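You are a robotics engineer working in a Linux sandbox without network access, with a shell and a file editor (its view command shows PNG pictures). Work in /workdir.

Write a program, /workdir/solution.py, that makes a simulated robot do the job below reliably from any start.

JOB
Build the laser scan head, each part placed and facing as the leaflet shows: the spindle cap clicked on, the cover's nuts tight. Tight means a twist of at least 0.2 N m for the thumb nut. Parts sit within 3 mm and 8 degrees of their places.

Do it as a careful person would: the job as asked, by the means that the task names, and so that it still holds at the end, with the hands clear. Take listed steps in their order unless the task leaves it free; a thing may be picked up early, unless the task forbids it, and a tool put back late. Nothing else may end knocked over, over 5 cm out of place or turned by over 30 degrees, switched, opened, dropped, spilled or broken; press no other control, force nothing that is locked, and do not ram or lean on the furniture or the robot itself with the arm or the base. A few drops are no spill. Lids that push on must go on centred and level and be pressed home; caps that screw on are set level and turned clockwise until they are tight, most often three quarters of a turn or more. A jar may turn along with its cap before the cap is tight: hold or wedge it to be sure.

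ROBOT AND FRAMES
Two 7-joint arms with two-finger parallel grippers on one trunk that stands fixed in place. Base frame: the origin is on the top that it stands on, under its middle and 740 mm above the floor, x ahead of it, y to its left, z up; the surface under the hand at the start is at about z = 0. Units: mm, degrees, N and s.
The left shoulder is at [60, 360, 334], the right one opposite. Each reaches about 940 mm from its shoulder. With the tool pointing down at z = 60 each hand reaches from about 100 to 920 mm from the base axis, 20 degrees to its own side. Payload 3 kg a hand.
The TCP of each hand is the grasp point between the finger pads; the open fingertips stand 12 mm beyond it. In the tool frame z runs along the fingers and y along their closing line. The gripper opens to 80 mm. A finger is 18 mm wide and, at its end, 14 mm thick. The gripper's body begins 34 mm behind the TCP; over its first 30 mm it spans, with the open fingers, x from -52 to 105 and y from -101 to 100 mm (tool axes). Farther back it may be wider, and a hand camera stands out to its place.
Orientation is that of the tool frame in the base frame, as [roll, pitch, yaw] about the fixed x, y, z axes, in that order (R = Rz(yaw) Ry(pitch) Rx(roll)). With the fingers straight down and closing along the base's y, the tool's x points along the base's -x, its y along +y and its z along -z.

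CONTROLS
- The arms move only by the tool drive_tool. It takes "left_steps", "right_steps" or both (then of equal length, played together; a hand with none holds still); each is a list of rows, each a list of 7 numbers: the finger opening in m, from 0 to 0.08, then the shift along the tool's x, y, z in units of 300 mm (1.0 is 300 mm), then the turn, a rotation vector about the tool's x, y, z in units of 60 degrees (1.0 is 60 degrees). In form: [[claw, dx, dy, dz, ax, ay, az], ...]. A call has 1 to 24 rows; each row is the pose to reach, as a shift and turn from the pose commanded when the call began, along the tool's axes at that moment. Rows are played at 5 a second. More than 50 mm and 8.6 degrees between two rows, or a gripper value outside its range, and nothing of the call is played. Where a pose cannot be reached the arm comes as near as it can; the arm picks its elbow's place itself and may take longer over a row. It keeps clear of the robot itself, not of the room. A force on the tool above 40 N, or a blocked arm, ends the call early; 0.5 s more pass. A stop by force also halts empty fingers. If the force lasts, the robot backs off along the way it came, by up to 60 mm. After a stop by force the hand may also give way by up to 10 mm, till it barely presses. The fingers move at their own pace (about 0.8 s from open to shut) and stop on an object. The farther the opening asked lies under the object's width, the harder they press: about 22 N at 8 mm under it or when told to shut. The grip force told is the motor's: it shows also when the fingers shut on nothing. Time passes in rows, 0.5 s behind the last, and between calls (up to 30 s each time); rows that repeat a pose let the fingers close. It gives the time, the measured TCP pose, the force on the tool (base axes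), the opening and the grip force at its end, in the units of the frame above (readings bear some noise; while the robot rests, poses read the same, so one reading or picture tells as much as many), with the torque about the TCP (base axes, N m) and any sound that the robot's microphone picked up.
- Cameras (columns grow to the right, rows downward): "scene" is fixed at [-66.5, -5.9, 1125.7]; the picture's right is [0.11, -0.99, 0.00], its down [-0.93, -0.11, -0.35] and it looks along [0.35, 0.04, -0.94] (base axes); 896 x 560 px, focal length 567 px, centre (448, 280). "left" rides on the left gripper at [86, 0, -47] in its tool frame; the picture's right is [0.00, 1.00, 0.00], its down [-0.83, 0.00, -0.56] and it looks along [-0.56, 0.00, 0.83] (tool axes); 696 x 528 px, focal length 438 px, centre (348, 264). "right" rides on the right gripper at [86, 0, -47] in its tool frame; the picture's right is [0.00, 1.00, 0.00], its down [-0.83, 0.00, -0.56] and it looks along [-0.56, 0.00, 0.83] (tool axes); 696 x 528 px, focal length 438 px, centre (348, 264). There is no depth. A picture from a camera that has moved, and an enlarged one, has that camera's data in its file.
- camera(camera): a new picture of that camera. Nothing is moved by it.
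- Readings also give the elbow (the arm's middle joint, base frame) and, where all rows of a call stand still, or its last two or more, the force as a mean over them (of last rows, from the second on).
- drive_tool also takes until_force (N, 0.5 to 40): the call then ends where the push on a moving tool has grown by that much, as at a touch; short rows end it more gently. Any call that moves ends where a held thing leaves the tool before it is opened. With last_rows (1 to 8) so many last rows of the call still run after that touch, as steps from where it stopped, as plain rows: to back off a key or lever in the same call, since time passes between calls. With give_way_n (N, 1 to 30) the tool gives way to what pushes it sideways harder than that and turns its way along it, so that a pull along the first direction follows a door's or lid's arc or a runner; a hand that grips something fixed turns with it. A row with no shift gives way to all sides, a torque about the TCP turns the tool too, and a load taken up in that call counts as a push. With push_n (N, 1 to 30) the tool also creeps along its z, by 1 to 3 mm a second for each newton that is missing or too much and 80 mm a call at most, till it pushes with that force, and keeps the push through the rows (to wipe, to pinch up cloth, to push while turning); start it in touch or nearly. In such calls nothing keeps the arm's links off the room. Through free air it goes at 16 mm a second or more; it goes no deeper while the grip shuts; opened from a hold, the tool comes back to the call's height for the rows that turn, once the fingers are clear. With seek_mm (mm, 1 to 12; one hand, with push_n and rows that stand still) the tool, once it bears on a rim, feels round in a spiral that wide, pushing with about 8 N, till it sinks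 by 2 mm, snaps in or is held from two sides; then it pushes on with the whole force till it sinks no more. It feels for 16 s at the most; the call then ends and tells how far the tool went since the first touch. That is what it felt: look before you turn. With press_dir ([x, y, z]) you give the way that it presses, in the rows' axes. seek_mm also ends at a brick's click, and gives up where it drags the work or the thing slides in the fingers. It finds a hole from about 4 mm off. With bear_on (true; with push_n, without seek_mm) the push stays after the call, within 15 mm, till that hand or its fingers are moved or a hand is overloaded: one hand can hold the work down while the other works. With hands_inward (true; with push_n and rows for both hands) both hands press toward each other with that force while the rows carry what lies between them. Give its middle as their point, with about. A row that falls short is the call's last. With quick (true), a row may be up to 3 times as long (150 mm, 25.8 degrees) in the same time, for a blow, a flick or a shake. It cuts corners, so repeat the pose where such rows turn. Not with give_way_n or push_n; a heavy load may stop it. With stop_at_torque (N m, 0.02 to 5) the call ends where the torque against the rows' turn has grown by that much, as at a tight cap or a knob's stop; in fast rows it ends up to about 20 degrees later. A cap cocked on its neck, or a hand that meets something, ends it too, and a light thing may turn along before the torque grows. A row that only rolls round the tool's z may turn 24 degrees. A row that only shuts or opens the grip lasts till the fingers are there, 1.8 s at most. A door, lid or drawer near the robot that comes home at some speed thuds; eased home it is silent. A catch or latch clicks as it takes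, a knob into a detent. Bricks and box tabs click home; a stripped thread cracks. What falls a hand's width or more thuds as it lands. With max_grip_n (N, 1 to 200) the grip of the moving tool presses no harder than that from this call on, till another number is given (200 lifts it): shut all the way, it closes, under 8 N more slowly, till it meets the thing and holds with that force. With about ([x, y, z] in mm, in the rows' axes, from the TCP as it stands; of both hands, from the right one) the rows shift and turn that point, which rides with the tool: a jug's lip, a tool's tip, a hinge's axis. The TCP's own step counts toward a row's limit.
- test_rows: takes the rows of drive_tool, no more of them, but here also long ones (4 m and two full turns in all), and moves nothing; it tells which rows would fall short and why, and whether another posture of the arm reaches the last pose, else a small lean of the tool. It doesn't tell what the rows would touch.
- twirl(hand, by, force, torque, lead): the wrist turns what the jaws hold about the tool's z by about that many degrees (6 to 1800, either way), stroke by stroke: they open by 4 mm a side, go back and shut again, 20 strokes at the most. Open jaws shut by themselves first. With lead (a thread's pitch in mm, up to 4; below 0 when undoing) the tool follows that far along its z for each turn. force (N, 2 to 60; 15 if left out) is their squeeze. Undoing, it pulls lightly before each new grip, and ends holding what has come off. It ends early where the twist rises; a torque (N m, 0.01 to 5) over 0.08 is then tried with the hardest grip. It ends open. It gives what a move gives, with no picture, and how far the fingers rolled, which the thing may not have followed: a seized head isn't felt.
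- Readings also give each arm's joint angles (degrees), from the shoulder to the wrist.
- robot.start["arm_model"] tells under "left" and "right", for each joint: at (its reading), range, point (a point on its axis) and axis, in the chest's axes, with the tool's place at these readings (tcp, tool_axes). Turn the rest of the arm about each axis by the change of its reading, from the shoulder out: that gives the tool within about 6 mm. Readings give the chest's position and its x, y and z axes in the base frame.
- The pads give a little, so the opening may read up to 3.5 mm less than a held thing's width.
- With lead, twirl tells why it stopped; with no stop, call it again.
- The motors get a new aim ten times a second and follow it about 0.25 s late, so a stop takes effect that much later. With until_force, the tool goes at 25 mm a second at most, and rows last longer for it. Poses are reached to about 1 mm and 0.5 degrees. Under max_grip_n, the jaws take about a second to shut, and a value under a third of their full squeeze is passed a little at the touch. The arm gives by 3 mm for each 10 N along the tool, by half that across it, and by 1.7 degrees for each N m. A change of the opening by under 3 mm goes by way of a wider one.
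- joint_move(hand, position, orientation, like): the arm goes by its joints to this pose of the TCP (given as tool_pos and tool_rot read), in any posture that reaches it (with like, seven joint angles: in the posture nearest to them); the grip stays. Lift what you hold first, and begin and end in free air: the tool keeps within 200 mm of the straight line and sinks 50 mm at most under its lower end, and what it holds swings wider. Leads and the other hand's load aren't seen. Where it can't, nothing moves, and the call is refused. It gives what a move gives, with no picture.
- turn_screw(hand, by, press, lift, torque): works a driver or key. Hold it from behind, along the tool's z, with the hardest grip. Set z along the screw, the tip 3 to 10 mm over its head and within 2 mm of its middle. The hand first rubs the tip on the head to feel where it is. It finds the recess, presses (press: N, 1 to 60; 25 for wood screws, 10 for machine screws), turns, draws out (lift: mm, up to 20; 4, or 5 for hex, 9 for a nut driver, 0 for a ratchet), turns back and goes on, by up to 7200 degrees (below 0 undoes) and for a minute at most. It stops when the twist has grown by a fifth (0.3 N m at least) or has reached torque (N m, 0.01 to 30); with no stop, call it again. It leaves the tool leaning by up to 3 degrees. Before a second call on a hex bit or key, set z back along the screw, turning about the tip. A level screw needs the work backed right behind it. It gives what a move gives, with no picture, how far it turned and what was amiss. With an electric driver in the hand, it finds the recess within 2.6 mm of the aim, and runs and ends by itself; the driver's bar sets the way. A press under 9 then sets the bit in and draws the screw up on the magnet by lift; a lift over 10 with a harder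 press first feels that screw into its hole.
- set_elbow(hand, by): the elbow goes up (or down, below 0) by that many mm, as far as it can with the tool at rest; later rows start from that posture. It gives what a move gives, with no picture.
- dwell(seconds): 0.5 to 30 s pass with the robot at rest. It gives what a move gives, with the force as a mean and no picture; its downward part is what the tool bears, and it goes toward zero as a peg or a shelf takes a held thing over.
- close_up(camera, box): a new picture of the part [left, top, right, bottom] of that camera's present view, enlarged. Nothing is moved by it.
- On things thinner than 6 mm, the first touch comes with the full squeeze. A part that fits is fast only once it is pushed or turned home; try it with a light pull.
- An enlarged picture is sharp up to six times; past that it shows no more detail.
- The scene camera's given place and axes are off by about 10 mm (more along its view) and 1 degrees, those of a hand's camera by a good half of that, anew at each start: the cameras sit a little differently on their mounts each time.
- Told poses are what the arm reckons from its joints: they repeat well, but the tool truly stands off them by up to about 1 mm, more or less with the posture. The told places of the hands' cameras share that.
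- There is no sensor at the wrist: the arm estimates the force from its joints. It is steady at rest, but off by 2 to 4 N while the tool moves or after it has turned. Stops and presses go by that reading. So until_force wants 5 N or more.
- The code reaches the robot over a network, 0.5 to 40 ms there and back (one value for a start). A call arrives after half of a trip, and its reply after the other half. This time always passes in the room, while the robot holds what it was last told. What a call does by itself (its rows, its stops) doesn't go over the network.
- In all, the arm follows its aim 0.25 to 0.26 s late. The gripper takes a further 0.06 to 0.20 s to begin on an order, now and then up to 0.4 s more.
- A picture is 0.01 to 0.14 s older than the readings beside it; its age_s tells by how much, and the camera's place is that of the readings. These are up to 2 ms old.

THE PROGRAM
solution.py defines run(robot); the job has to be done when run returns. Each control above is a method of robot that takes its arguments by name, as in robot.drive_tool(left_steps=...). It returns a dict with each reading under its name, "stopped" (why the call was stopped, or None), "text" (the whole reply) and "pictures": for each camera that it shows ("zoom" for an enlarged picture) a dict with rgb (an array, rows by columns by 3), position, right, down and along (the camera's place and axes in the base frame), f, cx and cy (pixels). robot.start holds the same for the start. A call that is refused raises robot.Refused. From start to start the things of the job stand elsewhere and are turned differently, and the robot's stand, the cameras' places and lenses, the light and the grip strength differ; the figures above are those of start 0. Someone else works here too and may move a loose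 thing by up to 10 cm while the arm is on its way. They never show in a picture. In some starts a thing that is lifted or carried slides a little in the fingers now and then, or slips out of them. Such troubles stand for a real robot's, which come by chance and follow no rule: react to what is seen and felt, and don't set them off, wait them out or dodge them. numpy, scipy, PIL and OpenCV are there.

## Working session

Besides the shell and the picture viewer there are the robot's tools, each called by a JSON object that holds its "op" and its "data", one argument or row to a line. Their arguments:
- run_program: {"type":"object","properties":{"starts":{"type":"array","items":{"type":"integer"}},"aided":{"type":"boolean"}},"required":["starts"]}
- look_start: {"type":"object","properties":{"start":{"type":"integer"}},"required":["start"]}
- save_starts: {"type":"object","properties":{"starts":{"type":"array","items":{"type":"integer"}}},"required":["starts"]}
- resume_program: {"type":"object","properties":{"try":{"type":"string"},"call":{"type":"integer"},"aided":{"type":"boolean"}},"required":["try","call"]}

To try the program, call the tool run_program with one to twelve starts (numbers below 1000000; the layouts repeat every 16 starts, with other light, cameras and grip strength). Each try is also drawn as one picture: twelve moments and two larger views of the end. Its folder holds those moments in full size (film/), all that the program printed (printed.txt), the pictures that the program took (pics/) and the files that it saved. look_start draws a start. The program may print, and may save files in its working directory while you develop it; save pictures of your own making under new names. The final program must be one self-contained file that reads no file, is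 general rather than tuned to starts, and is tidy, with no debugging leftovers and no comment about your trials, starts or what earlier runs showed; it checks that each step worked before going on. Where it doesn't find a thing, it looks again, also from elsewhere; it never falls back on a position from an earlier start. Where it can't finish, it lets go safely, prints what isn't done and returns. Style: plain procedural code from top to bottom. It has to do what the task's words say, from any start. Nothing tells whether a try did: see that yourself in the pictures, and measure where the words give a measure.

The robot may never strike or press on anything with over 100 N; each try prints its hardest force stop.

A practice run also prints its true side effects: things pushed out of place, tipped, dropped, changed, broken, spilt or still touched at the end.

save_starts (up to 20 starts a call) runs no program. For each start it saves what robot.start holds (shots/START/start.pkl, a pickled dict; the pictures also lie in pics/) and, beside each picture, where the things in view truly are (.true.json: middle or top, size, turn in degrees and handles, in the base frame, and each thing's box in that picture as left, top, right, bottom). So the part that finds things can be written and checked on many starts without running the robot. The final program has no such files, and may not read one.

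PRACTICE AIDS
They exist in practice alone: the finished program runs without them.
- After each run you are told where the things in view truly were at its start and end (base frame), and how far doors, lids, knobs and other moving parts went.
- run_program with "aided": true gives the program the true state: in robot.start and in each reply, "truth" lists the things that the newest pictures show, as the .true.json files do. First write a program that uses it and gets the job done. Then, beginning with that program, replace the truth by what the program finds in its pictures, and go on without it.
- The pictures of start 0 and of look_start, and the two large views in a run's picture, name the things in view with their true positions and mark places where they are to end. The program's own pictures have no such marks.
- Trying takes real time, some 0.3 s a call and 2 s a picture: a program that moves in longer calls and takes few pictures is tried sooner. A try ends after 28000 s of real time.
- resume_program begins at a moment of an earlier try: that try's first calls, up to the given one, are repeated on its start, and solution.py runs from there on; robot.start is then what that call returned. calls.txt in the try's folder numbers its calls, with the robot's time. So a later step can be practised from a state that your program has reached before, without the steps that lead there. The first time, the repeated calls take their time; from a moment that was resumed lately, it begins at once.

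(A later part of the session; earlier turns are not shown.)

```bash
cd /workdir && cat src/70_handling.py
```

```text
# ---------------------------------------------------------------- picking parts up

def find_again(cell, view, name, expected):
    """Looks for a part round the pose where it was last seen. Returns its pose or None."""
    kind = kind_of(name)
    model, upright = MODELS[kind], tilt_of(expected) < 4
    yaws = np.arange(0, 360 / SYMMETRY[kind], 200 / model["radius"]) if upright else (-7, 0, 7)
    middle = (*expected[:2, 3], 15 + max(0, apply(expected, HULLS[kind])[:, 2].min() - 2))
    (score, found), = search([view], [(model, [turn(z=yaw) @ shift(*-expected[:2, 3]) @ expected for yaw in yaws])], middle, 20, 1.2)
    placed, quality = fit(model, [view], expected, (2.5, 2.5, 0.7, 0.05, 0.05, 4), CLOSING_IN, screens(cell, name), pose(expected[:3, 3]))
    if score > 0:
        moved, better = fit(model, [view], found, (4, 4, 0.7, 0.05, 0.05, 8), CLOSING_IN, screens(cell, name), pose(found[:3, 3]))
        if better > quality + 0.08:
            note("MOVED", round(quality, 2), round(better, 2), gap(placed, moved))  # DEV
            placed, quality = moved, better
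    note("find again", name, round(max(score, -9999)), round(quality, 2), against(cell, name, placed))  # DEV
    if upright and kind in ("spindle cap", "thumb nut"):
        placed = pose(placed[:3, 3], expected[:3, :3])
    return nearest_like(kind, placed, expected) if quality > 0.5 else None


def come_down(cell, plan):
    """Brings the open fingers to their place at a part, which is looked for anew on the way. Tells whether they are there."""
    name, hand, grip, things = plan["name"], plan["hand"], plan["grip"], cell["things"]
    planned = things[name] @ grip
    hovering = shift(*plan["back"]) @ planned
    park(cell, other(hand))
    set_fingers(cell, hand, plan["opening"])
    if not (travel(cell, hand, plan["posture"], hovering) and can_glide(cell, hand, planned)):
        note("REFUSED pick", cell["readings"]["stopped"])  # DEV
        cell["refused"].append((hand, planned))
        return False
    for share in (0.55, 0):
        things[name] = find_again(cell, take_view(cell, hand), name, things[name])
        if things[name] is None or max(gap(things[name] @ grip, planned)) > 8:
            break
        if glide(cell, hand, shift(*share * plan["back"]) @ things[name] @ grip, 15, until_force=12)["stopped"]:
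            note("STOPPED at grip", np.array(gap(tool_pose(cell, hand), things[name] @ grip)))  # DEV
            cell["refused"].append((hand, planned))
            break
    else:
        return True
    if things[name] is None:
        del things[name]
        cell["refused"].append((hand, planned))
    glide(cell, hand, hovering)
    return False


def holds(cell, hand):
    """Tells whether the fingers still have their part; if not, it counts as lost."""
    if cell["held"][hand] and grip_width(cell, hand) < 5:
        note("LOST", cell["held"][hand][0], grip_width(cell, hand), cell["readings"]["stopped"], cell["readings"].get("heard"))  # DEV
        checkpoint(cell)  # DEV
        cell["held"][hand] = None
    return cell["held"][hand] is not None


def holds_as_meant(cell, hand):
    """Tells whether the fingers have their part across the width by which it was to be taken."""
    if holds(cell, hand) and abs(grip_width(cell, hand) - cell["widths"][hand]) > 3.5: note("ASKEW", grip_width(cell, hand))  # DEV
    return holds(cell, hand) and abs(grip_width(cell, hand) - cell["widths"][hand]) <= 3.5


def pick(cell, plan):
    """Takes a part off the bench as planned. Tells whether the hand has it."""
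    name, hand = plan["name"], plan["hand"]
    if not come_down(cell, plan):
        return False
    set_fingers(cell, hand, 0)
    tool = tool_pose(cell, hand)
    hold = inverse(tool) @ cell["things"].pop(name)
    off = hold @ plan["grip"]
    cell["held"][hand] = (name, nudge((0, -off[1, 3], 0, *-turn_vector(off) * (1, 0, 1))) @ hold)
    cell["widths"][hand] = plan["width"] - 0.7
    note("shut", grip_width(cell, hand), "of", plan["width"], cell["readings"][hand + "_gripper_force"])  # DEV
    snagged = glide(cell, hand, shift(*8 * unit(plan["way"][0])) @ tool, 2.5, until_force=12)["stopped"]
    if snagged or not holds_as_meant(cell, hand):
        note("SNAGGED", snagged, cell["readings"][hand + "_wrist_force"])  # DEV
        glide(cell, hand, tool, until_force=12)
        set_fingers(cell, hand, plan["opening"])
        cell["held"][hand] = None
    for target in shifted(tool, plan["way"]):
        glide(cell, hand, target)
    note("lifted", grip_width(cell, hand), cell["readings"][hand + "_wrist_force"], cell["readings"]["stopped"])  # DEV
    return holds(cell, hand)


def push(cell, plan):
    """Pushes the cover along the bench as planned."""
    if come_down(cell, plan):
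        hand = plan["hand"]
        glide(cell, hand, shift(*plan["way"][0]) @ tool_pose(cell, hand), 5, until_force=15)
        glide(cell, hand, shift(*-4 * unit(plan["way"][0])) @ tool_pose(cell, hand))
        glide(cell, hand, shift(*UP) @ tool_pose(cell, hand))
        cell["things"][plan["name"]] = plan["goal"]


# ---------------------------------------------------------------- watching a held part

def measure_chassis(cell, view, spread):
    """The chassis' pose in a close view, or None."""
    known = cell["things"]["chassis"]
    placed, quality = fit(MODELS["chassis"], [view], level(known, known[2, 3]), spread, CLOSING_IN, screens(cell, "chassis"))
    note("chassis", round(quality, 2), (inverse(known) @ placed)[:3, 3], turn_vector(inverse(known) @ placed))  # DEV
    return placed if quality > 0.5 else None


def measure_hold(cell, hand, views):
    """Measures how the part sits in the fingers, also if it has slid. Tells whether it was found there."""
    name, hold = cell["held"][hand]
    model, tool, hiding = MODELS[kind_of(name)], tool_pose(cell, hand), screens(cell, name)
    firm = (1.5, 0.7, 1, 0.4, 0.7, 0.6) if name == "clear cover" else (0.4, 0.7, 0.4, 0.4, 0.4, 0.8)
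    placed, quality = fit(model, views, tool @ hold, firm, CLOSING_IN[2 * (name != "clear cover"):], hiding, tool)
    if quality < 0.85:
        slid, better = max((fit(model, views, tool @ nudge((x, 0, z, 0, angle, 0)) @ hold, (2, 0.5, 2, 0.4, 4, 0.8), CLOSING_IN, hiding, tool)
                            for x in (-4, 0, 4) for z in (0, 5) for angle in (-8, 0, 8)), key=lambda r: r[1])
        if better > quality + 0.15:
            note("SLID", round(quality, 2), round(better, 2))  # DEV
            placed, quality = slid, better
    change = inverse(tool) @ placed @ inverse(hold)  # DEV
    note("hold", round(quality, 2), change[:3, 3], turn_vector(change), against(cell, name, placed))  # DEV
    cell["held"][hand] = (name, inverse(tool) @ placed)
    return quality > 0.3


def bring_watcher(cell, hand, points):
    """Takes a free hand to where its camera sees these points past the other arm."""
    scene, options = surroundings(cell, ["chassis", *cell["built"]]), []
    for side in range(0, 360, 20):
        for lean in (-15, 5):
            tool = looking_at(points.mean(0), side, 340, lean)
            rays = np.linspace(points, apply(tool, LENS), 30).reshape(1, -1, 3)
            sight = min(body_distance(cell, hand, PARKED, rays, np.full(rays.shape[1], -1))[0], scene.query(rays)[0].min())
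            if sight > 5:
                cost, posture = free_posture(cell, hand, tool)
                options += [(cost + 3 * abs(tool[:3, 0] @ unit(points[1] - points[0])), posture, tool)] if np.isfinite(cost) else []
    return any(travel(cell, hand, posture, tool) for _, posture, tool in sorted(options, key=lambda option: option[0])[:5])


def take_bearings(cell, hand, watched):
    """Views by the hand, and if watched also by the other one, in which the chassis has been found and measured."""
    views = []
    view = take_view(cell, hand)
    placed = measure_chassis(cell, view, (2, 2, 0.7, 0.1, 0.1, 0.7))
    if placed is not None:
        set_chassis(cell, placed)
        views.append(view)
    if watched:
        view = take_sharp_view(cell, other(hand))
        placed = measure_chassis(cell, view, (2, 2, 2, 0.3, 0.3, 0.5))
        if placed is not None:
            view["camera"] = cell["things"]["chassis"] @ inverse(placed) @ view["camera"]
            views.append(view)
    return views


# ---------------------------------------------------------------- setting parts down

# The height at which a part first meets what guides it, where that is not a pocket's rim.
ENTRIES = {"polygon mirror": SPINDLE_TOP, "spindle cap": SPINDLE_TOP, "clear cover": STUD_TOP, "thumb nut": STUD_TOP}


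def carry(cell, hand, goals):
    """Carries the held part to above the easiest of these poses. Returns that pose or None."""
    name, hold = cell["held"][hand]
    park(cell, other(hand))
    scene, opening = surroundings(cell), grip_width(cell, hand) + LOOSEN_BY
    stances = [(*stance(cell, hand, scene, way_down(name, goal @ inverse(hold)), opening), goal) for goal in goals]
    for cost, posture, goal in sorted(stances, key=lambda r: r[0])[:3]:
        if np.isfinite(cost):
            arrived = travel(cell, hand, posture, shift(*UP) @ goal @ inverse(hold))
            if not holds(cell, hand):
                return None
            if arrived and can_glide(cell, hand, goal @ inverse(hold)):
                return goal
            note("REFUSED carry", cell["readings"]["stopped"])  # DEV
            cell["refused"].append((hand, goal @ inverse(hold)))
    return None


def let_go(cell, hand, placed):
    name, _ = cell["held"][hand]
    set_fingers(cell, hand, max(grip_width(cell, hand), cell["widths"][hand]) + LOOSEN_BY + 1)
    cell["held"][hand], cell["things"][name] = None, placed


def set_down(cell, hand, goals):
    """Sets the held part on the bench. Tells whether it did."""
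    hold = cell["held"][hand][1]
    goal = carry(cell, hand, goals)
    if goal is None:
        return False
    if holds_as_meant(cell, hand):
        measure_hold(cell, hand, [take_view(cell, hand)])
    tool = goal @ inverse(cell["held"][hand][1])
    if hand_clearance(cell, surroundings(cell), tool, grip_width(cell, hand) + LOOSEN_BY) < 2:
        tool = goal @ inverse(hold)
    glide(cell, hand, shift(z=20) @ tool, until_force=15)
    reply = glide(cell, hand, shift(z=-1) @ tool, 3, until_force=8)
    note("stood", reply["stopped"] is not None, tool_pose(cell, hand)[:3, 3] - tool[:3, 3], reply[hand + "_wrist_force"])  # DEV
    if not holds(cell, hand):
        return False
    let_go(cell, hand, goal)
    glide(cell, hand, shift(*UP) @ tool_pose(cell, hand))
    return True


def lay_down(cell, hand):
    """Lowers the held part onto whatever is beneath it, and leaves it there."""
    (name, hold), tool = cell["held"][hand], tool_pose(cell, hand)
    glide(cell, hand, shift(z=-apply(tool @ hold, HULLS[kind_of(name)])[:, 2].min()) @ tool, 5, until_force=8)
    let_go(cell, hand, tool_pose(cell, hand) @ hold)
    glide(cell, hand, tool)


def put_back(cell, hand, origin):
    """Frees the hand of a part that could not be seated: it goes back to where it came from, to a free spot, or straight down."""
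    name = cell["held"][hand][0]
    glide(cell, hand, shift(z=max(0, 170 - tool_pose(cell, hand)[2, 3])) @ tool_pose(cell, hand))
    rest = lying(kind_of(name), origin) if tilt_of(origin) > 35 else np.eye(4)
    places = [[goal @ rest for goal in spot] for spot in free_spots(cell, name, origin[:3, 3])]
    for goals in [[origin]] * rests_on_bench(kind_of(name), origin) + places:
        if holds(cell, hand):
            set_down(cell, hand, goals)
    if holds(cell, hand):
        lay_down(cell, hand)


def press_home(cell, hand, tool, slack):
    """Lowers the held part into its place, to within slack mm of where the tool stands at this pose. Tells whether it got there."""
    height = np.inf
    for _ in range(4):
        reply = glide(cell, hand, shift(z=-1.5) @ tool, 2, until_force=10)
        before, height = height, tool_pose(cell, hand)[2, 3] - tool[2, 3]
        note("down", reply["stopped"] is not None, tool_pose(cell, hand)[:3, 3] - tool[:3, 3], reply[hand + "_wrist_force"], reply.get("heard"))  # DEV
        if height < slack or height > before - 0.3 or not holds(cell, hand):
            break
    if height >= slack and holds(cell, hand):
        call(cell, "drive_tool", **{hand + "_steps": [[0] * 7] * 2}, push_n=10, seek_mm=4, press_dir=(-tool[2, :3]).tolist())
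        note("SEEK", cell["readings"]["stopped"], tool_pose(cell, hand)[:3, 3] - tool[:3, 3])  # DEV
    return tool_pose(cell, hand)[2, 3] - tool[2, 3] < slack and holds(cell, hand)


# ---------------------------------------------------------------- making parts fast

def click_on(cell, hand, tool):
    """Presses the cap down its spindle with the shut fingertips; tool is the pose that grips it when it is down."""
    above = shift(z=FASTENERS["spindle cap"] + 3 - (FINGER[:, ::2] @ tool[2, :3:2]).min()) @ tool
    glide(cell, hand, shift(z=8) @ above)
    set_fingers(cell, hand, 0)
    for force in (25, 30, 30):
        if "spindle cap" in cell["loose"]:
            glide(cell, hand, above, 3, until_force=10)
            reply = call(cell, "drive_tool", **{hand + "_steps": [[0] * 7] * 4}, push_n=force, press_dir=(-tool[2, :3]).tolist())
            note("click", force, reply["stopped"], tool_pose(cell, hand)[:3, 3] - above[:3, 3], reply[hand + "_wrist_force"], reply.get("heard"))  # DEV
            glide(cell, hand, shift(z=8) @ above)


def roll_from(cell, hand, tool):
    return turn_vector(inverse(tool) @ tool_pose(cell, hand))[2]


def roll_room(cell, hand, tool):
    """How far the hand, which is near this pose, can roll from it about its axis in one stroke: degrees back and forth."""
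    scene, arm, ends = surroundings(cell, ["chassis", *HOMES]), cell["arms"][hand], []
    sense = arm["axes"][6] @ arm["tool"][:3, 2]
    limits = np.sort(sense * (arm["range"][6] + (12, -12) - joints_now(cell, hand)[6])) + roll_from(cell, hand, tool)
    for step, limit in zip((-5, 5), np.clip(limits, -140, 140)):
        angle = 0
        while (limit - angle) / step >= 1 and hand_clearance(cell, scene, tool @ turn(z=angle + step), 40) > 5:
            angle += step
        ends.append(angle)
    ends = max(ends[0], min(ends[1], 70) - 140), min(ends[1], max(ends[0], -70) + 140)
    return [next((angle for angle in np.linspace(end, 0, 6, endpoint=False) if can_glide(cell, hand, tool @ turn(z=angle))), 0) for end in ends]


def stroke(cell, hand, opening, angle, stride, **options):
    """Sets the fingers and then rolls the tool about its axis, by stride degrees a row."""
    cell["opening"][hand] = opening
    rolls = np.linspace(0, angle, min(24, int(abs(angle) / stride) + 2)).tolist()
    return call(cell, "drive_tool", **{hand + "_steps": [[opening / 1000, 0, 0, 0, 0, 0, roll / 60] for roll in rolls]}, **options)


def thread_on(cell, hand, tool):
    """Sets the held nut on its stud and gives it a first turn, so that it catches. Tells whether the hand still has it."""
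    glide(cell, hand, shift(z=2) @ tool, 1.5, until_force=6)
    note("on stud", tool_pose(cell, hand)[:3, 3] - tool[:3, 3], cell["held"][hand][1][:3, 3])  # DEV
    stroke(cell, hand, 0, roll_room(cell, hand, tool_pose(cell, hand))[1], 10, about=[*cell["held"][hand][1][:2, 3].tolist(), 0])
    return holds(cell, hand)


def tighten(cell, hand, name, yaw, free):
    """Turns a nut down its stud, in strokes to both sides of a yaw of the tool.

    The nut runs free for at least so many degrees. It is tight when its twist has cut short three strokes running.
    """
    tool = downward(apply(cell["things"][name], GRIPS["thumb nut"][0][1]), yaw)
    back, forth = roll_room(cell, hand, tool)
    note("roll room", back, forth)  # DEV
    rolled, stops, hitches = 0, 0, 0
    while forth - back > 20 and rolled < 3300 and stops < 3 and hitches < 5:
        stroke(cell, hand, 38, back - roll_from(cell, hand, tool), 22)
        if max(np.divide(gap(tool_pose(cell, hand), tool @ turn(z=back)), (1, 3))) > 1:
            glide(cell, hand, tool @ turn(z=back))
        start = roll_from(cell, hand, tool)
        options = {"stride": 22} if rolled + forth - start < free else {"stride": 7, "stop_at_torque": 0.35 if rolled < 2600 else 0.28}
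        stopped = stroke(cell, hand, 0, forth - start, **options)["stopped"]
        turned = roll_from(cell, hand, tool) - start
        rolled += max(turned, 20)
        stops = stops + 1 if "torque" in str(stopped) and turned < 35 else 0
        hitches += start > back + 10 or bool(stopped and "torque" not in stopped)
        if stopped or rolled > free or rolled < 300: note("stroke", round(rolled), round(start), round(roll_from(cell, hand, tool) - start), "STOP" if "torque" in str(stopped) else stopped, (inverse(tool_pose(cell, hand)) @ tool)[:3, 3], cell["readings"][hand + "_wrist_force"], grip_width(cell, hand), hitches, cell["readings"].get("heard"))  # DEV
        if grip_width(cell, hand) < 20:
            break
        # The shut fingers centre the tool on the nut along their closing line.
        gripping = tool_pose(cell, hand)
        tool = shift(*(gripping[:2, 1] * np.clip((gripping[:3, 3] - tool[:3, 3]) @ gripping[:3, 1] / 2, -0.5, 0.5))) @ tool
    if stops == 3:
        cell["loose"].discard(name)
    else:
        cell["refused"].append((hand, tool))
    set_fingers(cell, hand, 38)


def fasten(cell, hand, name, tool, free=0):
    """Makes a part fast that stands between the open fingers, if it is one that needs this."""
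    if name == "spindle cap":
        click_on(cell, hand, tool)
    elif name in FASTENERS:
        tighten(cell, hand, name, yaw_of(tool), free)


# ---------------------------------------------------------------- installing parts

def is_home(cell, name, placed, slack=0):
    """Whether a part at this pose is in its place, or up to slack mm above it."""
    home = nearest_like(kind_of(name), cell["things"]["chassis"] @ HOMES[name], placed)
    offset = placed[:3, 3] - home[:3, 3]
    angle = tilt_of(placed) if SYMMETRY[kind_of(name)] > 2 else gap(placed, home)[1]
    return np.linalg.norm(offset[:2]) < 4 and -4 < offset[2] < 2.8 + slack and angle < 5


def withdraw(cell, hand, name, watched=False):
    """Lifts the hand from a part that it has left in its place, and checks that part by eye."""
    things = cell["things"]
    glide(cell, hand, shift(*UP) @ tool_pose(cell, hand))
    home = inverse(things["chassis"]) @ things.pop(name)
    views = take_bearings(cell, hand, watched)
    if views:
        things[name] = things["chassis"] @ home
        placed, quality = fit(MODELS[kind_of(name)], views, things[name], (1.5, 1.5, 1, 1, 1, 2), CLOSING_IN, screens(cell, name))
        note("seated", round(quality, 2), (inverse(things[name]) @ placed)[:3, 3], turn_vector(inverse(things[name]) @ placed), against(cell, name))  # DEV
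        if quality < 0.4 or not is_home(cell, name, placed):
            inspect(cell, name, apply(things[name], (0, 0, 15)))


def seat(cell, hand):
    """Carries the held part to its place on the chassis, sets it in and makes it fast. If that fails, the hand keeps it."""
    name, things = cell["held"][hand][0], cell["things"]
    kind = kind_of(name)
    goal = carry(cell, hand, like_poses(kind, things["chassis"] @ HOMES[name]))
    if goal is None:
        return
    home = inverse(things["chassis"]) @ goal
    entry = ENTRIES.get(kind, RIM_TOP) - home[2, 3]

    def tool_at(height):
        return shift(z=height) @ things["chassis"] @ home @ inverse(cell["held"][hand][1])

    def lower_to(height):
        if not (holds_as_meant(cell, hand) and measure_hold(cell, hand, take_bearings(cell, hand, watched))):
            return False
        if kind == "thumb nut" and (tilt_of(cell["held"][hand][1]) < 175 or np.linalg.norm(cell["held"][hand][1][:2, 3]) > 2.5):
            return False
        return not glide(cell, hand, tool_at(height), until_force=15)["stopped"] and holds_as_meant(cell, hand)

    watched = False
    if kind == "clear cover":
        glide(cell, hand, tool_at(45), until_force=15)
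        watched = bring_watcher(cell, other(hand), apply(goal, [(x, 0, 25) for x in (-STUD_X, STUD_X)]))
    for _ in range(3):
        if not (lower_to(entry + 10) and lower_to(entry + 3)):
            return
        tool = tool_at(0)
        if thread_on(cell, hand, tool) if kind == "thumb nut" else press_home(cell, hand, tool, 1.6 + FASTENERS.get(name, 0)):
            let_go(cell, hand, things["chassis"] @ home)
            fasten(cell, hand, name, tool, 1650)
            return withdraw(cell, hand, name, watched)
        glide(cell, hand, shift(z=entry + 25) @ tool_pose(cell, hand))


def move(cell, plan):
    """Picks a part up and seats it or sets it down as planned; if that fails, it is put back."""
    name, hand, things = plan["name"], plan["hand"], cell["things"]
    origin = things[name]
    if not pick(cell, plan):
        return
    if plan["deed"] == "seat":
        seat(cell, hand)
    elif set_down(cell, hand, [plan["goal"]]) and plan["deed"] == "turn":
        inspect(cell, name, (*apply(plan["goal"], WEIGHTS[kind_of(name)])[:2], 15))
    if holds(cell, hand):
        put_back(cell, hand, origin)
        things.pop(name, None)


def refasten(cell, plan):
    """Comes back to a part that is in its place but not yet fast."""
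    name, hand, things = plan["name"], plan["hand"], cell["things"]
    if come_down(cell, plan):
        down = shift(z=(things["chassis"] @ HOMES[name])[2, 3] - things[name][2, 3])
        things[name] = down @ things[name]
        fasten(cell, hand, name, things[name] @ plan["grip"])
        withdraw(cell, hand, name)


def install(cell, name):
    """Gets one part into its place, whatever happens to it on the way. Tells whether it is there."""
    things = cell["things"]
    for _ in range(20):
        if name not in things and not any(locate(cell, name) for _ in range(3)):
            return False
        if is_home(cell, name, things[name]) and name not in cell["loose"]:
            return True
        in_place = is_home(cell, name, things[name], FASTENERS.get(name, 0))
        checkpoint(cell)  # DEV
        plan = plan_seating(cell, name) if in_place else next_move(cell, name)
        note("PLAN", name, plan and (plan["name"], plan["hand"], "fasten" if in_place else plan["deed"], float(round(plan["cost"], 1)), round(float(plan["opening"]), 1), round(tilt_of(plan["grip"])), plan["posture"].round().tolist()))  # DEV
        if plan is None:
            cell["refused"].clear()
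            del things[name]
        elif in_place:
            refasten(cell, plan)
        elif plan["deed"] == "push":
            push(cell, plan)
        else:
            move(cell, plan)
    return False
```

```bash
cd /workdir && cat src/00_head.py src/30_arm.py src/40_motion.py
```

```text
"""Builds the laser scan head with two arms, guided by the hand cameras.

Lengths are in mm and angles in degrees. A pose is a 4x4 matrix; where nothing else is said, it is
given in the robot's base frame.
"""
import cv2
import numpy as np
from scipy import fft, ndimage
from scipy.optimize import least_squares
from scipy.spatial import ConvexHull, cKDTree
from scipy.spatial.transform import Rotation

HANDS = ("left", "right")


# ---------------------------------------------------------------- poses

def pose(position=(0, 0, 0), rotation=None):
    matrix = np.eye(4)
    matrix[:3, 3] = position
    if rotation is not None:
        matrix[:3, :3] = rotation
    return matrix


def shift(x=0.0, y=0.0, z=0.0):
    return pose((x, y, z))


def turn(x=0.0, y=0.0, z=0.0):
    """The pose that turns about this rotation vector."""
    return pose(rotation=cv2.Rodrigues(np.radians([float(x), float(y), float(z)]))[0])


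def nudge(numbers):
    """The pose of a shift (three numbers) and a turn (three more)."""
    return shift(*numbers[:3]) @ turn(*numbers[3:])


def inverse(matrix):
    return pose(-matrix[:3, :3].T @ matrix[:3, 3], matrix[:3, :3].T)


def apply(matrix, points):
    return np.asarray(points) @ matrix[:3, :3].T + matrix[:3, 3]


def turn_vector(matrix):
    return Rotation.from_matrix(matrix[:3, :3]).as_rotvec(degrees=True)


def gap(a, b):
    """How far two poses lie apart: (mm, degrees)."""
    return np.linalg.norm(a[:3, 3] - b[:3, 3]), np.linalg.norm(turn_vector(inverse(a) @ b))


def blend(a, b, share):
    between = inverse(a) @ b
    return a @ shift(*between[:3, 3] * share) @ turn(*turn_vector(between) * share)


def bearing(vector):
    return np.degrees(np.arctan2(vector[1], vector[0]))


def yaw_of(matrix):
    return bearing(matrix[:3, 0])


def tilt_of(matrix):
    return np.degrees(np.arccos(np.clip(matrix[2, 2], -1, 1)))


def facing(matrix, wanted):
    """The pose turned about the upright through the origin till it is most like the wanted one."""
    between = wanted[:3, :3] @ matrix[:3, :3].T
    return turn(z=np.degrees(np.arctan2(between[1, 0] - between[0, 1], between[0, 0] + between[1, 1]))) @ matrix


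def downward(position, yaw, lean=0.0):
    """A tool pose with the fingers down and its x toward yaw; a lean above 0 raises the camera's side."""
    return shift(*position) @ turn(z=yaw) @ turn(x=180) @ turn(y=lean)


def unit(vectors):
    vectors = np.asarray(vectors, float)
    return vectors / np.maximum(np.linalg.norm(vectors, axis=-1, keepdims=True), 1e-12)

# ---------------------------------------------------------------- the arms' kinematics

# Balls that cover each link of an arm that stands straight up: link, x, y, z from the shoulder, radius.
ARM_BALLS = np.array([
    (0, 0, 0, -153, 60), (0, 0, -30, -75, 60), (0, 0, -70, 0, 62),
    (1, 0, 70, 0, 62), (1, 0, 30, 77, 60), (1, 0, 0, 147, 60),
    (2, 0, 0, 227, 60), (2, 40, 25, 277, 60), (2, 82, 55, 316, 58),
    (3, 82, -55, 316, 58), (3, 40, -25, 357, 60), (3, 0, 0, 412, 60),
    (4, 0, 0, 467, 60), (4, 0, 40, 527, 50), (4, 0, 80, 587, 36), (4, 0, 88, 647, 38), (4, 0, 80, 700, 50),
    (5, 0, 0, 700, 52), (5, -88, 0, 677, 50), (5, -88, 0, 732, 50),
    (6, -88, 0, 777, 48), (6, -33, 0, 787, 32), (6, -25, 0, 825, 18), (6, 7, 0, 848, 24),
    (6, -88, -74, 812, 32), (6, -88, 74, 812, 32), (6, -88, 0, 820, 36),
    (6, -88, -76, 848, 30), (6, -88, -38, 845, 32), (6, -88, 38, 845, 32), (6, -88, 76, 848, 30),
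    (6, -88, -30, 895, 22), (6, -88, 30, 895, 22)], float)
BALL_LINK = ARM_BALLS[:, 0].astype(int)
BALL_RADIUS = ARM_BALLS[:, 4]
OF_GRIPPER = ARM_BALLS[:, 3] > 800


def read_arm(start, hand):
    model = start["arm_model"][hand]
    chest = pose(start["chest position"], np.array(start["chest axes"]).T)
    tool = pose(model["tcp"], Rotation.from_matrix(np.array(model["tool_axes"]).T).as_matrix())
    arm = {"at": np.array(model["at"]), "range": np.array(model["range"]), "tool": chest @ tool,
           "points": apply(chest, model["point"]), "axes": unit(np.array(model["axis"]) @ chest[:3, :3].T)}
    upright = link_motions(arm, np.zeros(7))[0]
    arm["tool"] = upright[6] @ arm["tool"]
    arm["points"] = np.array([apply(m, p) for m, p in zip(upright, arm["points"])])
    arm["axes"] = np.array([m[:3, :3] @ a for m, a in zip(upright, arm["axes"])])
    arm["at"] = np.zeros(7)
    arm["shoulder"] = arm["points"][1]
    return arm


def link_motions(arm, joints):
    """For rows of joint angles: how each of the seven links has moved from where the model has it."""
    angles = np.radians(np.atleast_2d(joints) - arm["at"])
    motion = np.tile(np.eye(4), (len(angles), 1, 1))
    motions = []
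    for point, axis, angle in zip(arm["points"], arm["axes"], angles.T):
        cross = np.cross(np.eye(3), axis)
        step = np.tile(np.eye(4), (len(angles), 1, 1))
        step[:, :3, :3] += np.sin(angle)[:, None, None] * cross + (1 - np.cos(angle))[:, None, None] * (cross @ cross)
        step[:, :3, 3] = point - step[:, :3, :3] @ point
        motion = motion @ step
        motions.append(motion)
    return np.stack(motions, 1)


def tool_poses(arm, joints):
    return link_motions(arm, joints)[:, 6] @ arm["tool"]


def ball_centres(arm, joints):
    motions = link_motions(arm, joints)[:, BALL_LINK]
    return np.einsum("nbij,bj->nbi", motions[..., :3, :3], ARM_BALLS[:, 1:4] + arm["shoulder"]) + motions[..., :3, 3]


def solve_joints(arm, targets, seeds, rounds=30):
    """Joint angles near the seeds that put the tool at the targets, and which of them got there."""
    joints = np.array(np.atleast_2d(seeds), float)
    low, high = arm["range"][:, 0] + 3, arm["range"][:, 1] - 3
    ease = np.array([1.0, 1.0, 0.5, 1.0, 0.5, 1.0, 1.0])
    targets = np.broadcast_to(targets, (len(joints), 4, 4))
    for _ in range(rounds):
        motions = link_motions(arm, joints)
        tool = motions[:, 6] @ arm["tool"]
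        twist = Rotation.from_matrix(targets[:, :3, :3] @ tool[:, :3, :3].transpose(0, 2, 1)).as_rotvec()
        error = np.hstack([targets[:, :3, 3] - tool[:, :3, 3], 300 * twist])
        miss = np.linalg.norm(error, axis=1)
        if miss.max() < 0.3:
            break
        axes = np.einsum("njab,jb->nja", motions[..., :3, :3], arm["axes"])
        points = np.einsum("njab,jb->nja", motions[..., :3, :3], arm["points"]) + motions[..., :3, 3]
        jacobian = np.concatenate([np.cross(axes, tool[:, None, :3, 3] - points), 300 * axes], 2)
        pull = np.einsum("nja,na->nj", jacobian, error)
        free = ease * ~(((joints <= low) & (pull < 0)) | ((joints >= high) & (pull > 0)))
        jacobian = jacobian * free[..., None]
        normal = jacobian.transpose(0, 2, 1) @ jacobian + 60 * np.eye(6)
        step = np.degrees(free * (jacobian @ np.linalg.solve(normal, error[..., None]))[..., 0])
        step /= np.maximum(1, np.abs(step).max(1, keepdims=True) / 25)
        joints = np.clip(joints + step, low, high)
    return joints, miss < 1.0


def postures(arm, target):
    """Joint angles that put the tool at the target, from plain ones to ones with a twisted wrist."""
    away = target[:3, 3] - 200 * target[:3, 2] - arm["shoulder"]
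    reach = np.clip(np.hypot(away[0], away[1]), 250, 800)
    bend = [np.interp(reach, (250, 500, 800), column) for column in ((-10, 15, 70), (160, 130, 40), (25, 35, 65))]
    sense = arm["axes"][0, 2]
    seeds = []
    for wrist in (0, 45, -45, 90, -90, 135, -135):
        for elbow in (0, 45, -45):
            roll = (yaw_of(target) - 180 - bearing(away)) * -sense - wrist
            for lap in (-360, 0, 360):
                last = (roll + 225) % 360 - 225 + lap
                if arm["range"][6, 0] - 50 < last < arm["range"][6, 1] + 50:
                    seeds.append((bearing(away) * sense - elbow, bend[0], elbow, bend[1], wrist, bend[2], last))
    joints, reached = solve_joints(arm, target, seeds)
    return joints[reached]


def strain(arm, joints):
    """How awkward postures are: twisted, or near a joint's end."""
    joints = np.atleast_2d(joints)
    room = np.minimum(joints - arm["range"][:, 0], arm["range"][:, 1] - joints)
    return (np.abs(joints[:, 2]) / 60) ** 2 + (np.abs(joints[:, 4]) / 70) ** 2 + (np.maximum(0, 1 - room / 14) ** 2).sum(1) * 4

# ---------------------------------------------------------------- moving the arms

FINGER = prism([(0, 12), (14.5, 12), (26.5, -22), (26.5, -35), (0, -35)], (-9.5, 9.5), 0)
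HAND_SOLIDS = [prism([(a * x, b * y) for x, y in ((32, 35), (20, 103)) for a in (-1, 1) for b in (-1, 1)], (-100, -34)),
               box((-53, -28), (-18, 18), (-83, -44)), prism([(25, -100), (86, -83), (106, -69), (93, -48), (25, -85)], (-22, 22), 1)]
FINGER_MODEL, HAND_MODEL = build([(FINGER, GREY)], 8), build([(corners, GREY) for corners in HAND_SOLIDS], 8)
LEAFLET_ZONE = np.array([(480 + 20 * k, y, min(40 * k, 270)) for k in range(15) for y in range(-400, 400, 20)], float)
PARKED = np.array([0, -42, 0, 100, 0, 122, 0], float)


def other(hand):
    return HANDS[1 - HANDS.index(hand)]


def call(cell, control, **arguments):
    """Calls a control of the robot, keeps its readings, and listens for the spindle cap's catch."""
    reply = getattr(cell["robot"], control)(**arguments)
    if "left_tool_pos" in reply:
        cell["readings"] = reply
    sounds = str(reply.get("heard"))
    if sounds.rfind("snap") > sounds.rfind("pop"):
        cell["loose"].discard("spindle cap")
    elif "pop" in sounds:
        cell["loose"].add("spindle cap")
    return reply


def tool_pose(cell, hand):
    readings = cell["readings"]
    return pose(readings[hand + "_tool_pos"], Rotation.from_euler("xyz", readings[hand + "_tool_rot"], degrees=True).as_matrix())


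def joints_now(cell, hand):
    return np.array(cell["readings"][hand + "_joint angles"], float)


def grip_width(cell, hand):
    return cell["readings"][hand + "_grip_width"]


def stand_solids(cell):
    """The feet of the arms, and the camera pole with its foot and bracket."""
    foot = np.vstack([prism(ring(76), (0, 15)), prism(ring(62), (140,)), box((-155, 12), (-99, 99), (0, 15))])
    pole = np.vstack([prism(ring(18, 12) + (15 - 0.2 * z, 0), (z,)) for z in (105, 900)])
    return [foot + (*arm["shoulder"][:2], 0) for arm in cell["arms"].values()] + [
        prism(ring(52), (0, 52)), box((-35, 35), (-32, 32), (52, 88)), box((-110, 70), (-28, 28), (88, 105)), pole]


def surroundings(cell, without=()):
    """A search tree of points on the robot's stand and on the things on the bench."""
    unknown = [] if "leaflet" in cell["things"] else [LEAFLET_ZONE]
    return cKDTree(np.vstack([cell["keep off"]] + unknown + [apply(placed, BODIES[kind_of(name)]) for name, placed in cell["things"].items()
                                                          if name not in without]), balanced_tree=False, compact_nodes=False)


def wall_distance(cell, points):
    """How far points lie from the walls and the bench."""
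    return np.min([points @ wall[:3] + wall[3] for wall in cell["walls"]] + [points[..., 2]], 0)


def free_space(cell, scene, points, bound):
    return np.minimum(wall_distance(cell, points), scene.query(points, distance_upper_bound=bound)[0])


def hand_clearance(cell, scene, tool, opening):
    """The least distance of the gripper from its surroundings; the fingers may come near the bench."""
    points = apply(inverse(tool), scene.data[scene.query_ball_point(apply(tool, (0, 0, -50)), 135)])
    folded = np.c_[points[:, 0], np.abs(points[:, 1]) - opening / 2, points[:, 2]]
    return min(distances(HAND_MODEL, points).min(initial=30), distances(FINGER_MODEL, folded).min(initial=30),
               wall_distance(cell, apply(tool, HAND_MODEL["corners"])).min())


def body_distance(cell, hand, joints, centres, radii):
    """For rows of joint angles: the least distance of a row of balls from the arm's own shoulder and from the other arm."""
    inner = BALL_LINK <= 1
    own = np.linalg.norm(centres[:, :, None] - ball_centres(cell["arms"][hand], joints)[:, None, inner], axis=3) - BALL_RADIUS[inner]
    twin = ball_centres(cell["arms"][other(hand)], joints_now(cell, other(hand)))[0]
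    twin = np.linalg.norm(centres[:, :, None] - twin, axis=3) - BALL_RADIUS - 25 * ~inner
    return (np.minimum(own.min(2) + 1000 * (radii < 0), twin.min(2)) - np.abs(radii)).min(1)


def arm_clearance(cell, hand, scene, joints):
    """For rows of joint angles: the arm's least distance from the robot, and that of its links from the surroundings."""
    centres = ball_centres(cell["arms"][hand], joints)
    links = (BALL_LINK >= 2) & ~OF_GRIPPER
    least = (free_space(cell, scene, centres[:, links], 110) - BALL_RADIUS[links]).min(1)
    radii = np.where(BALL_LINK >= 4, BALL_RADIUS, -BALL_RADIUS)
    return np.minimum(least, body_distance(cell, hand, joints, centres[:, BALL_LINK >= 2], radii[BALL_LINK >= 2]))


def thinned(points, count):
    return points[::len(points) // count + 1]


def way_clearance(cell, hand, scene, joints):
    """The same for an arm on its way, with its gripper and what that holds."""
    tools = tool_poses(cell["arms"][hand], joints)

    def carried(points):
        return np.einsum("nij,pj->npi", tools[:, :3, :3], points) + tools[:, None, :3, 3]

    finger = FINGER + (0, cell["opening"][hand] / 2, 0)
    gripper = np.vstack([HAND_MODEL["corners"], thinned(HAND_MODEL["points"], 90), finger, finger * (1, -1, 1)])
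    least = np.minimum(arm_clearance(cell, hand, scene, joints), free_space(cell, scene, carried(gripper), 40).min(1) - 3)
    if cell["held"][hand]:
        name, hold = cell["held"][hand]
        load = carried(apply(hold, thinned(BODIES[kind_of(name)], 150 if name == "clear cover" else 30)))
        least = np.minimum(least, free_space(cell, scene, load, 40).min(1))
        least = np.minimum(least, body_distance(cell, hand, joints, load, np.zeros(load.shape[1])))
    return least


def way_is_free(cell, hand, scene, start, end):
    """Whether the joints can run evenly from start to end; near its ends the way may be as tight as they are."""
    count = int(np.abs(end - start)[:6].max() / 2 + abs(end - start)[6] / 5) + 3
    clearance = way_clearance(cell, hand, scene, np.linspace(start, end, count))
    steps = np.arange(count)
    wanted = np.minimum(18, np.minimum(clearance[0] + np.maximum(steps - 6, 0), clearance[-1] + np.maximum(steps[::-1] - 6, 0)) - 3)
    return bool((clearance >= wanted).all())


def ways(cell, hand, goal):
    """Free ways to the goal posture as lists of postures, the most direct first."""
    arm, start = cell["arms"][hand], joints_now(cell, hand)
    scene, verdicts = surroundings(cell), {}

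    def free(a, b):
        key = (a.tobytes(), b.tobytes())
        if key not in verdicts:
            verdicts[key] = way_is_free(cell, hand, scene, a, b)
        return verdicts[key]

    def roomy(stops, room):
        return list(stops[way_clearance(cell, hand, scene, stops) > room]) if len(stops) else []

    def aside(joints):
        tool = tool_poses(arm, joints)[0]
        outward = unit([*(tool[:2, 3] - arm["shoulder"][:2]), 0])
        moves = [(0, 0, 50), (0, 0, 130), 70 * outward + (0, 0, 30), 150 * outward + (0, 0, 80), (0, 0, 130) - 90 * outward]
        found, reached = solve_joints(arm, np.array([shift(*move) @ tool for move in moves]), np.tile(joints, (len(moves), 1)))
        return roomy(found[reached], min(18, way_clearance(cell, hand, scene, joints[None])[0] - 1))

    middle = (start + goal) / 2
    inward = 25 * np.sign(-arm["shoulder"][1] * arm["axes"][0, 2])
    hubs = roomy(np.array([(first, second, 0, fourth, 0, 180 - second - fourth, roll) for first in (middle[0], inward)
                           for second, fourth in ((-8, 142), (-25, 135)) for roll in (middle[6], start[6], goal[6])], float), 25)
    leaving, arriving = [[]] + [[j] for j in aside(start)], [[]] + [[j] for j in aside(goal)]
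    options = [[start, *a, *hub, *b, goal] for a in leaving for b in arriving for hub in [[]] + [[h] for h in hubs]]
    options.sort(key=lambda way: (np.abs(np.diff(way, axis=0)) * (1, 1, 1, 1, 0.6, 0.6, 0.3)).max(1).sum() + 25 * len(way))
    return (way for way in options if all(free(a, b) for a, b in zip(way, way[1:])))


def short_legs(arm, start, end):
    """Splits an even run of the joints into legs on each of which the tool keeps near a straight line."""
    path = tool_poses(arm, np.linspace(start, end, 13))[:, :3, 3]
    bow = np.linalg.norm(path - np.linspace(path[0], path[-1], 13), axis=1).max()
    if bow < 90 and path[:, 2].min() > min(path[0, 2], path[-1, 2]) - 25:
        return [end]
    return short_legs(arm, start, (start + end) / 2) + short_legs(arm, (start + end) / 2, end)


def run_leg(cell, hand, joints, aim):
    """Moves the arm by its joints, or along a line where that is refused and the leg is short. Returns the reply or None."""
    angles = Rotation.from_matrix(aim[:3, :3]).as_euler("xyz", degrees=True)
    try:
        return call(cell, "joint_move", hand=hand, position=aim[:3, 3].tolist(), orientation=angles.tolist(), like=joints.tolist())
    except cell["robot"].Refused:
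        distance, angle = gap(tool_pose(cell, hand), aim)
        short = distance < 190 and angle < 10 and np.abs(joints - joints_now(cell, hand)).max() < 45
        return glide(cell, hand, aim) if short and can_glide(cell, hand, aim) else None


def travel(cell, hand, goal, target=None):
    """Takes the arm to a posture, with the tool exactly at target if given. Tells whether it got there without a stop."""
    arm, barred = cell["arms"][hand], []
    for _ in range(6):
        way = next((way for way in ways(cell, hand, goal) if not any(
            np.abs(a - from_).max() < 8 and np.abs(b - to).max() < 8 for a, b in zip(way, way[1:]) for from_, to in barred)), None)
        if way is None:
            return False
        for a, b, leg in [(a, b, leg) for a, b in zip(way, way[1:]) for leg in short_legs(arm, a, b)]:
            reply = run_leg(cell, hand, leg, target if target is not None and leg is goal else tool_poses(arm, leg)[0])
            if reply is None:
                barred += [(a, b), (joints_now(cell, hand), b)]
                break
            if reply["stopped"]:
                return False
        else:
            return True
    return False


def choose_posture(cell, hand, scene, targets, margin):
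    """The best posture at the first target from which the tool can go on through the others: (cost, joints)."""
    arm = cell["arms"][hand]
    first = joints = postures(arm, targets[0])
    if not len(first):
        return np.inf, None
    costs, clearance = strain(arm, joints), arm_clearance(cell, hand, scene, joints)
    for target in targets[1:]:
        moved, reached = solve_joints(arm, target, joints)
        costs = np.maximum(costs, strain(arm, moved)) + np.where(reached, (np.abs(moved - joints)[:, :6].max(1) / 40) ** 2, np.inf)
        clearance, joints = np.minimum(clearance, arm_clearance(cell, hand, scene, moved)), moved
    costs = costs + np.where(clearance > margin, (np.maximum(0, 35 - clearance) / 15) ** 2, np.inf)
    costs = costs + np.abs(first - joints_now(cell, hand)).max(1) / 600
    return costs.min(), first[costs.argmin()]


def free_posture(cell, hand, target):
    """The best posture with the tool at a pose in free air: (cost, joints)."""
    scene = surroundings(cell)
    return choose_posture(cell, hand, scene, [target], 15) if hand_clearance(cell, scene, target, 80) > 20 else (np.inf, None)


def reach(cell, hand, target):
    cost, posture = free_posture(cell, hand, target)
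    return np.isfinite(cost) and travel(cell, hand, posture, target)


def park(cell, hand):
    if np.abs(joints_now(cell, hand) - PARKED)[:4].max() > 12:
        travel(cell, hand, np.r_[PARKED[:6], np.clip(joints_now(cell, hand)[6], -120, 60)])


def rows_to(cell, hand, target, stride):
    move = inverse(tool_pose(cell, hand)) @ target
    count = int(max(np.linalg.norm(move[:3, 3]) / stride, np.linalg.norm(turn_vector(move)) / 7)) + 1
    count = min(count, 24)
    return [[cell["opening"][hand] / 1000, *(move[:3, 3] * k / count / 300).tolist(), *(turn_vector(move) * k / count / 60).tolist()]
            for k in range(1, count + 1)]


def glide(cell, hand, target, stride=25, **options):
    """Moves the tool along a straight line, by stride mm a row."""
    return call(cell, "drive_tool", **{hand + "_steps": rows_to(cell, hand, target, stride)}, **options)


def can_glide(cell, hand, target):
    return "short" not in call(cell, "test_rows", **{hand + "_steps": rows_to(cell, hand, target, 30)})["text"]


def set_fingers(cell, hand, opening, **options):
    cell["opening"][hand] = float(np.clip(opening, 0, 80))
    return call(cell, "drive_tool", **{hand + "_steps": [[cell["opening"][hand] / 1000, 0, 0, 0, 0, 0, 0]]}, **options)
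```

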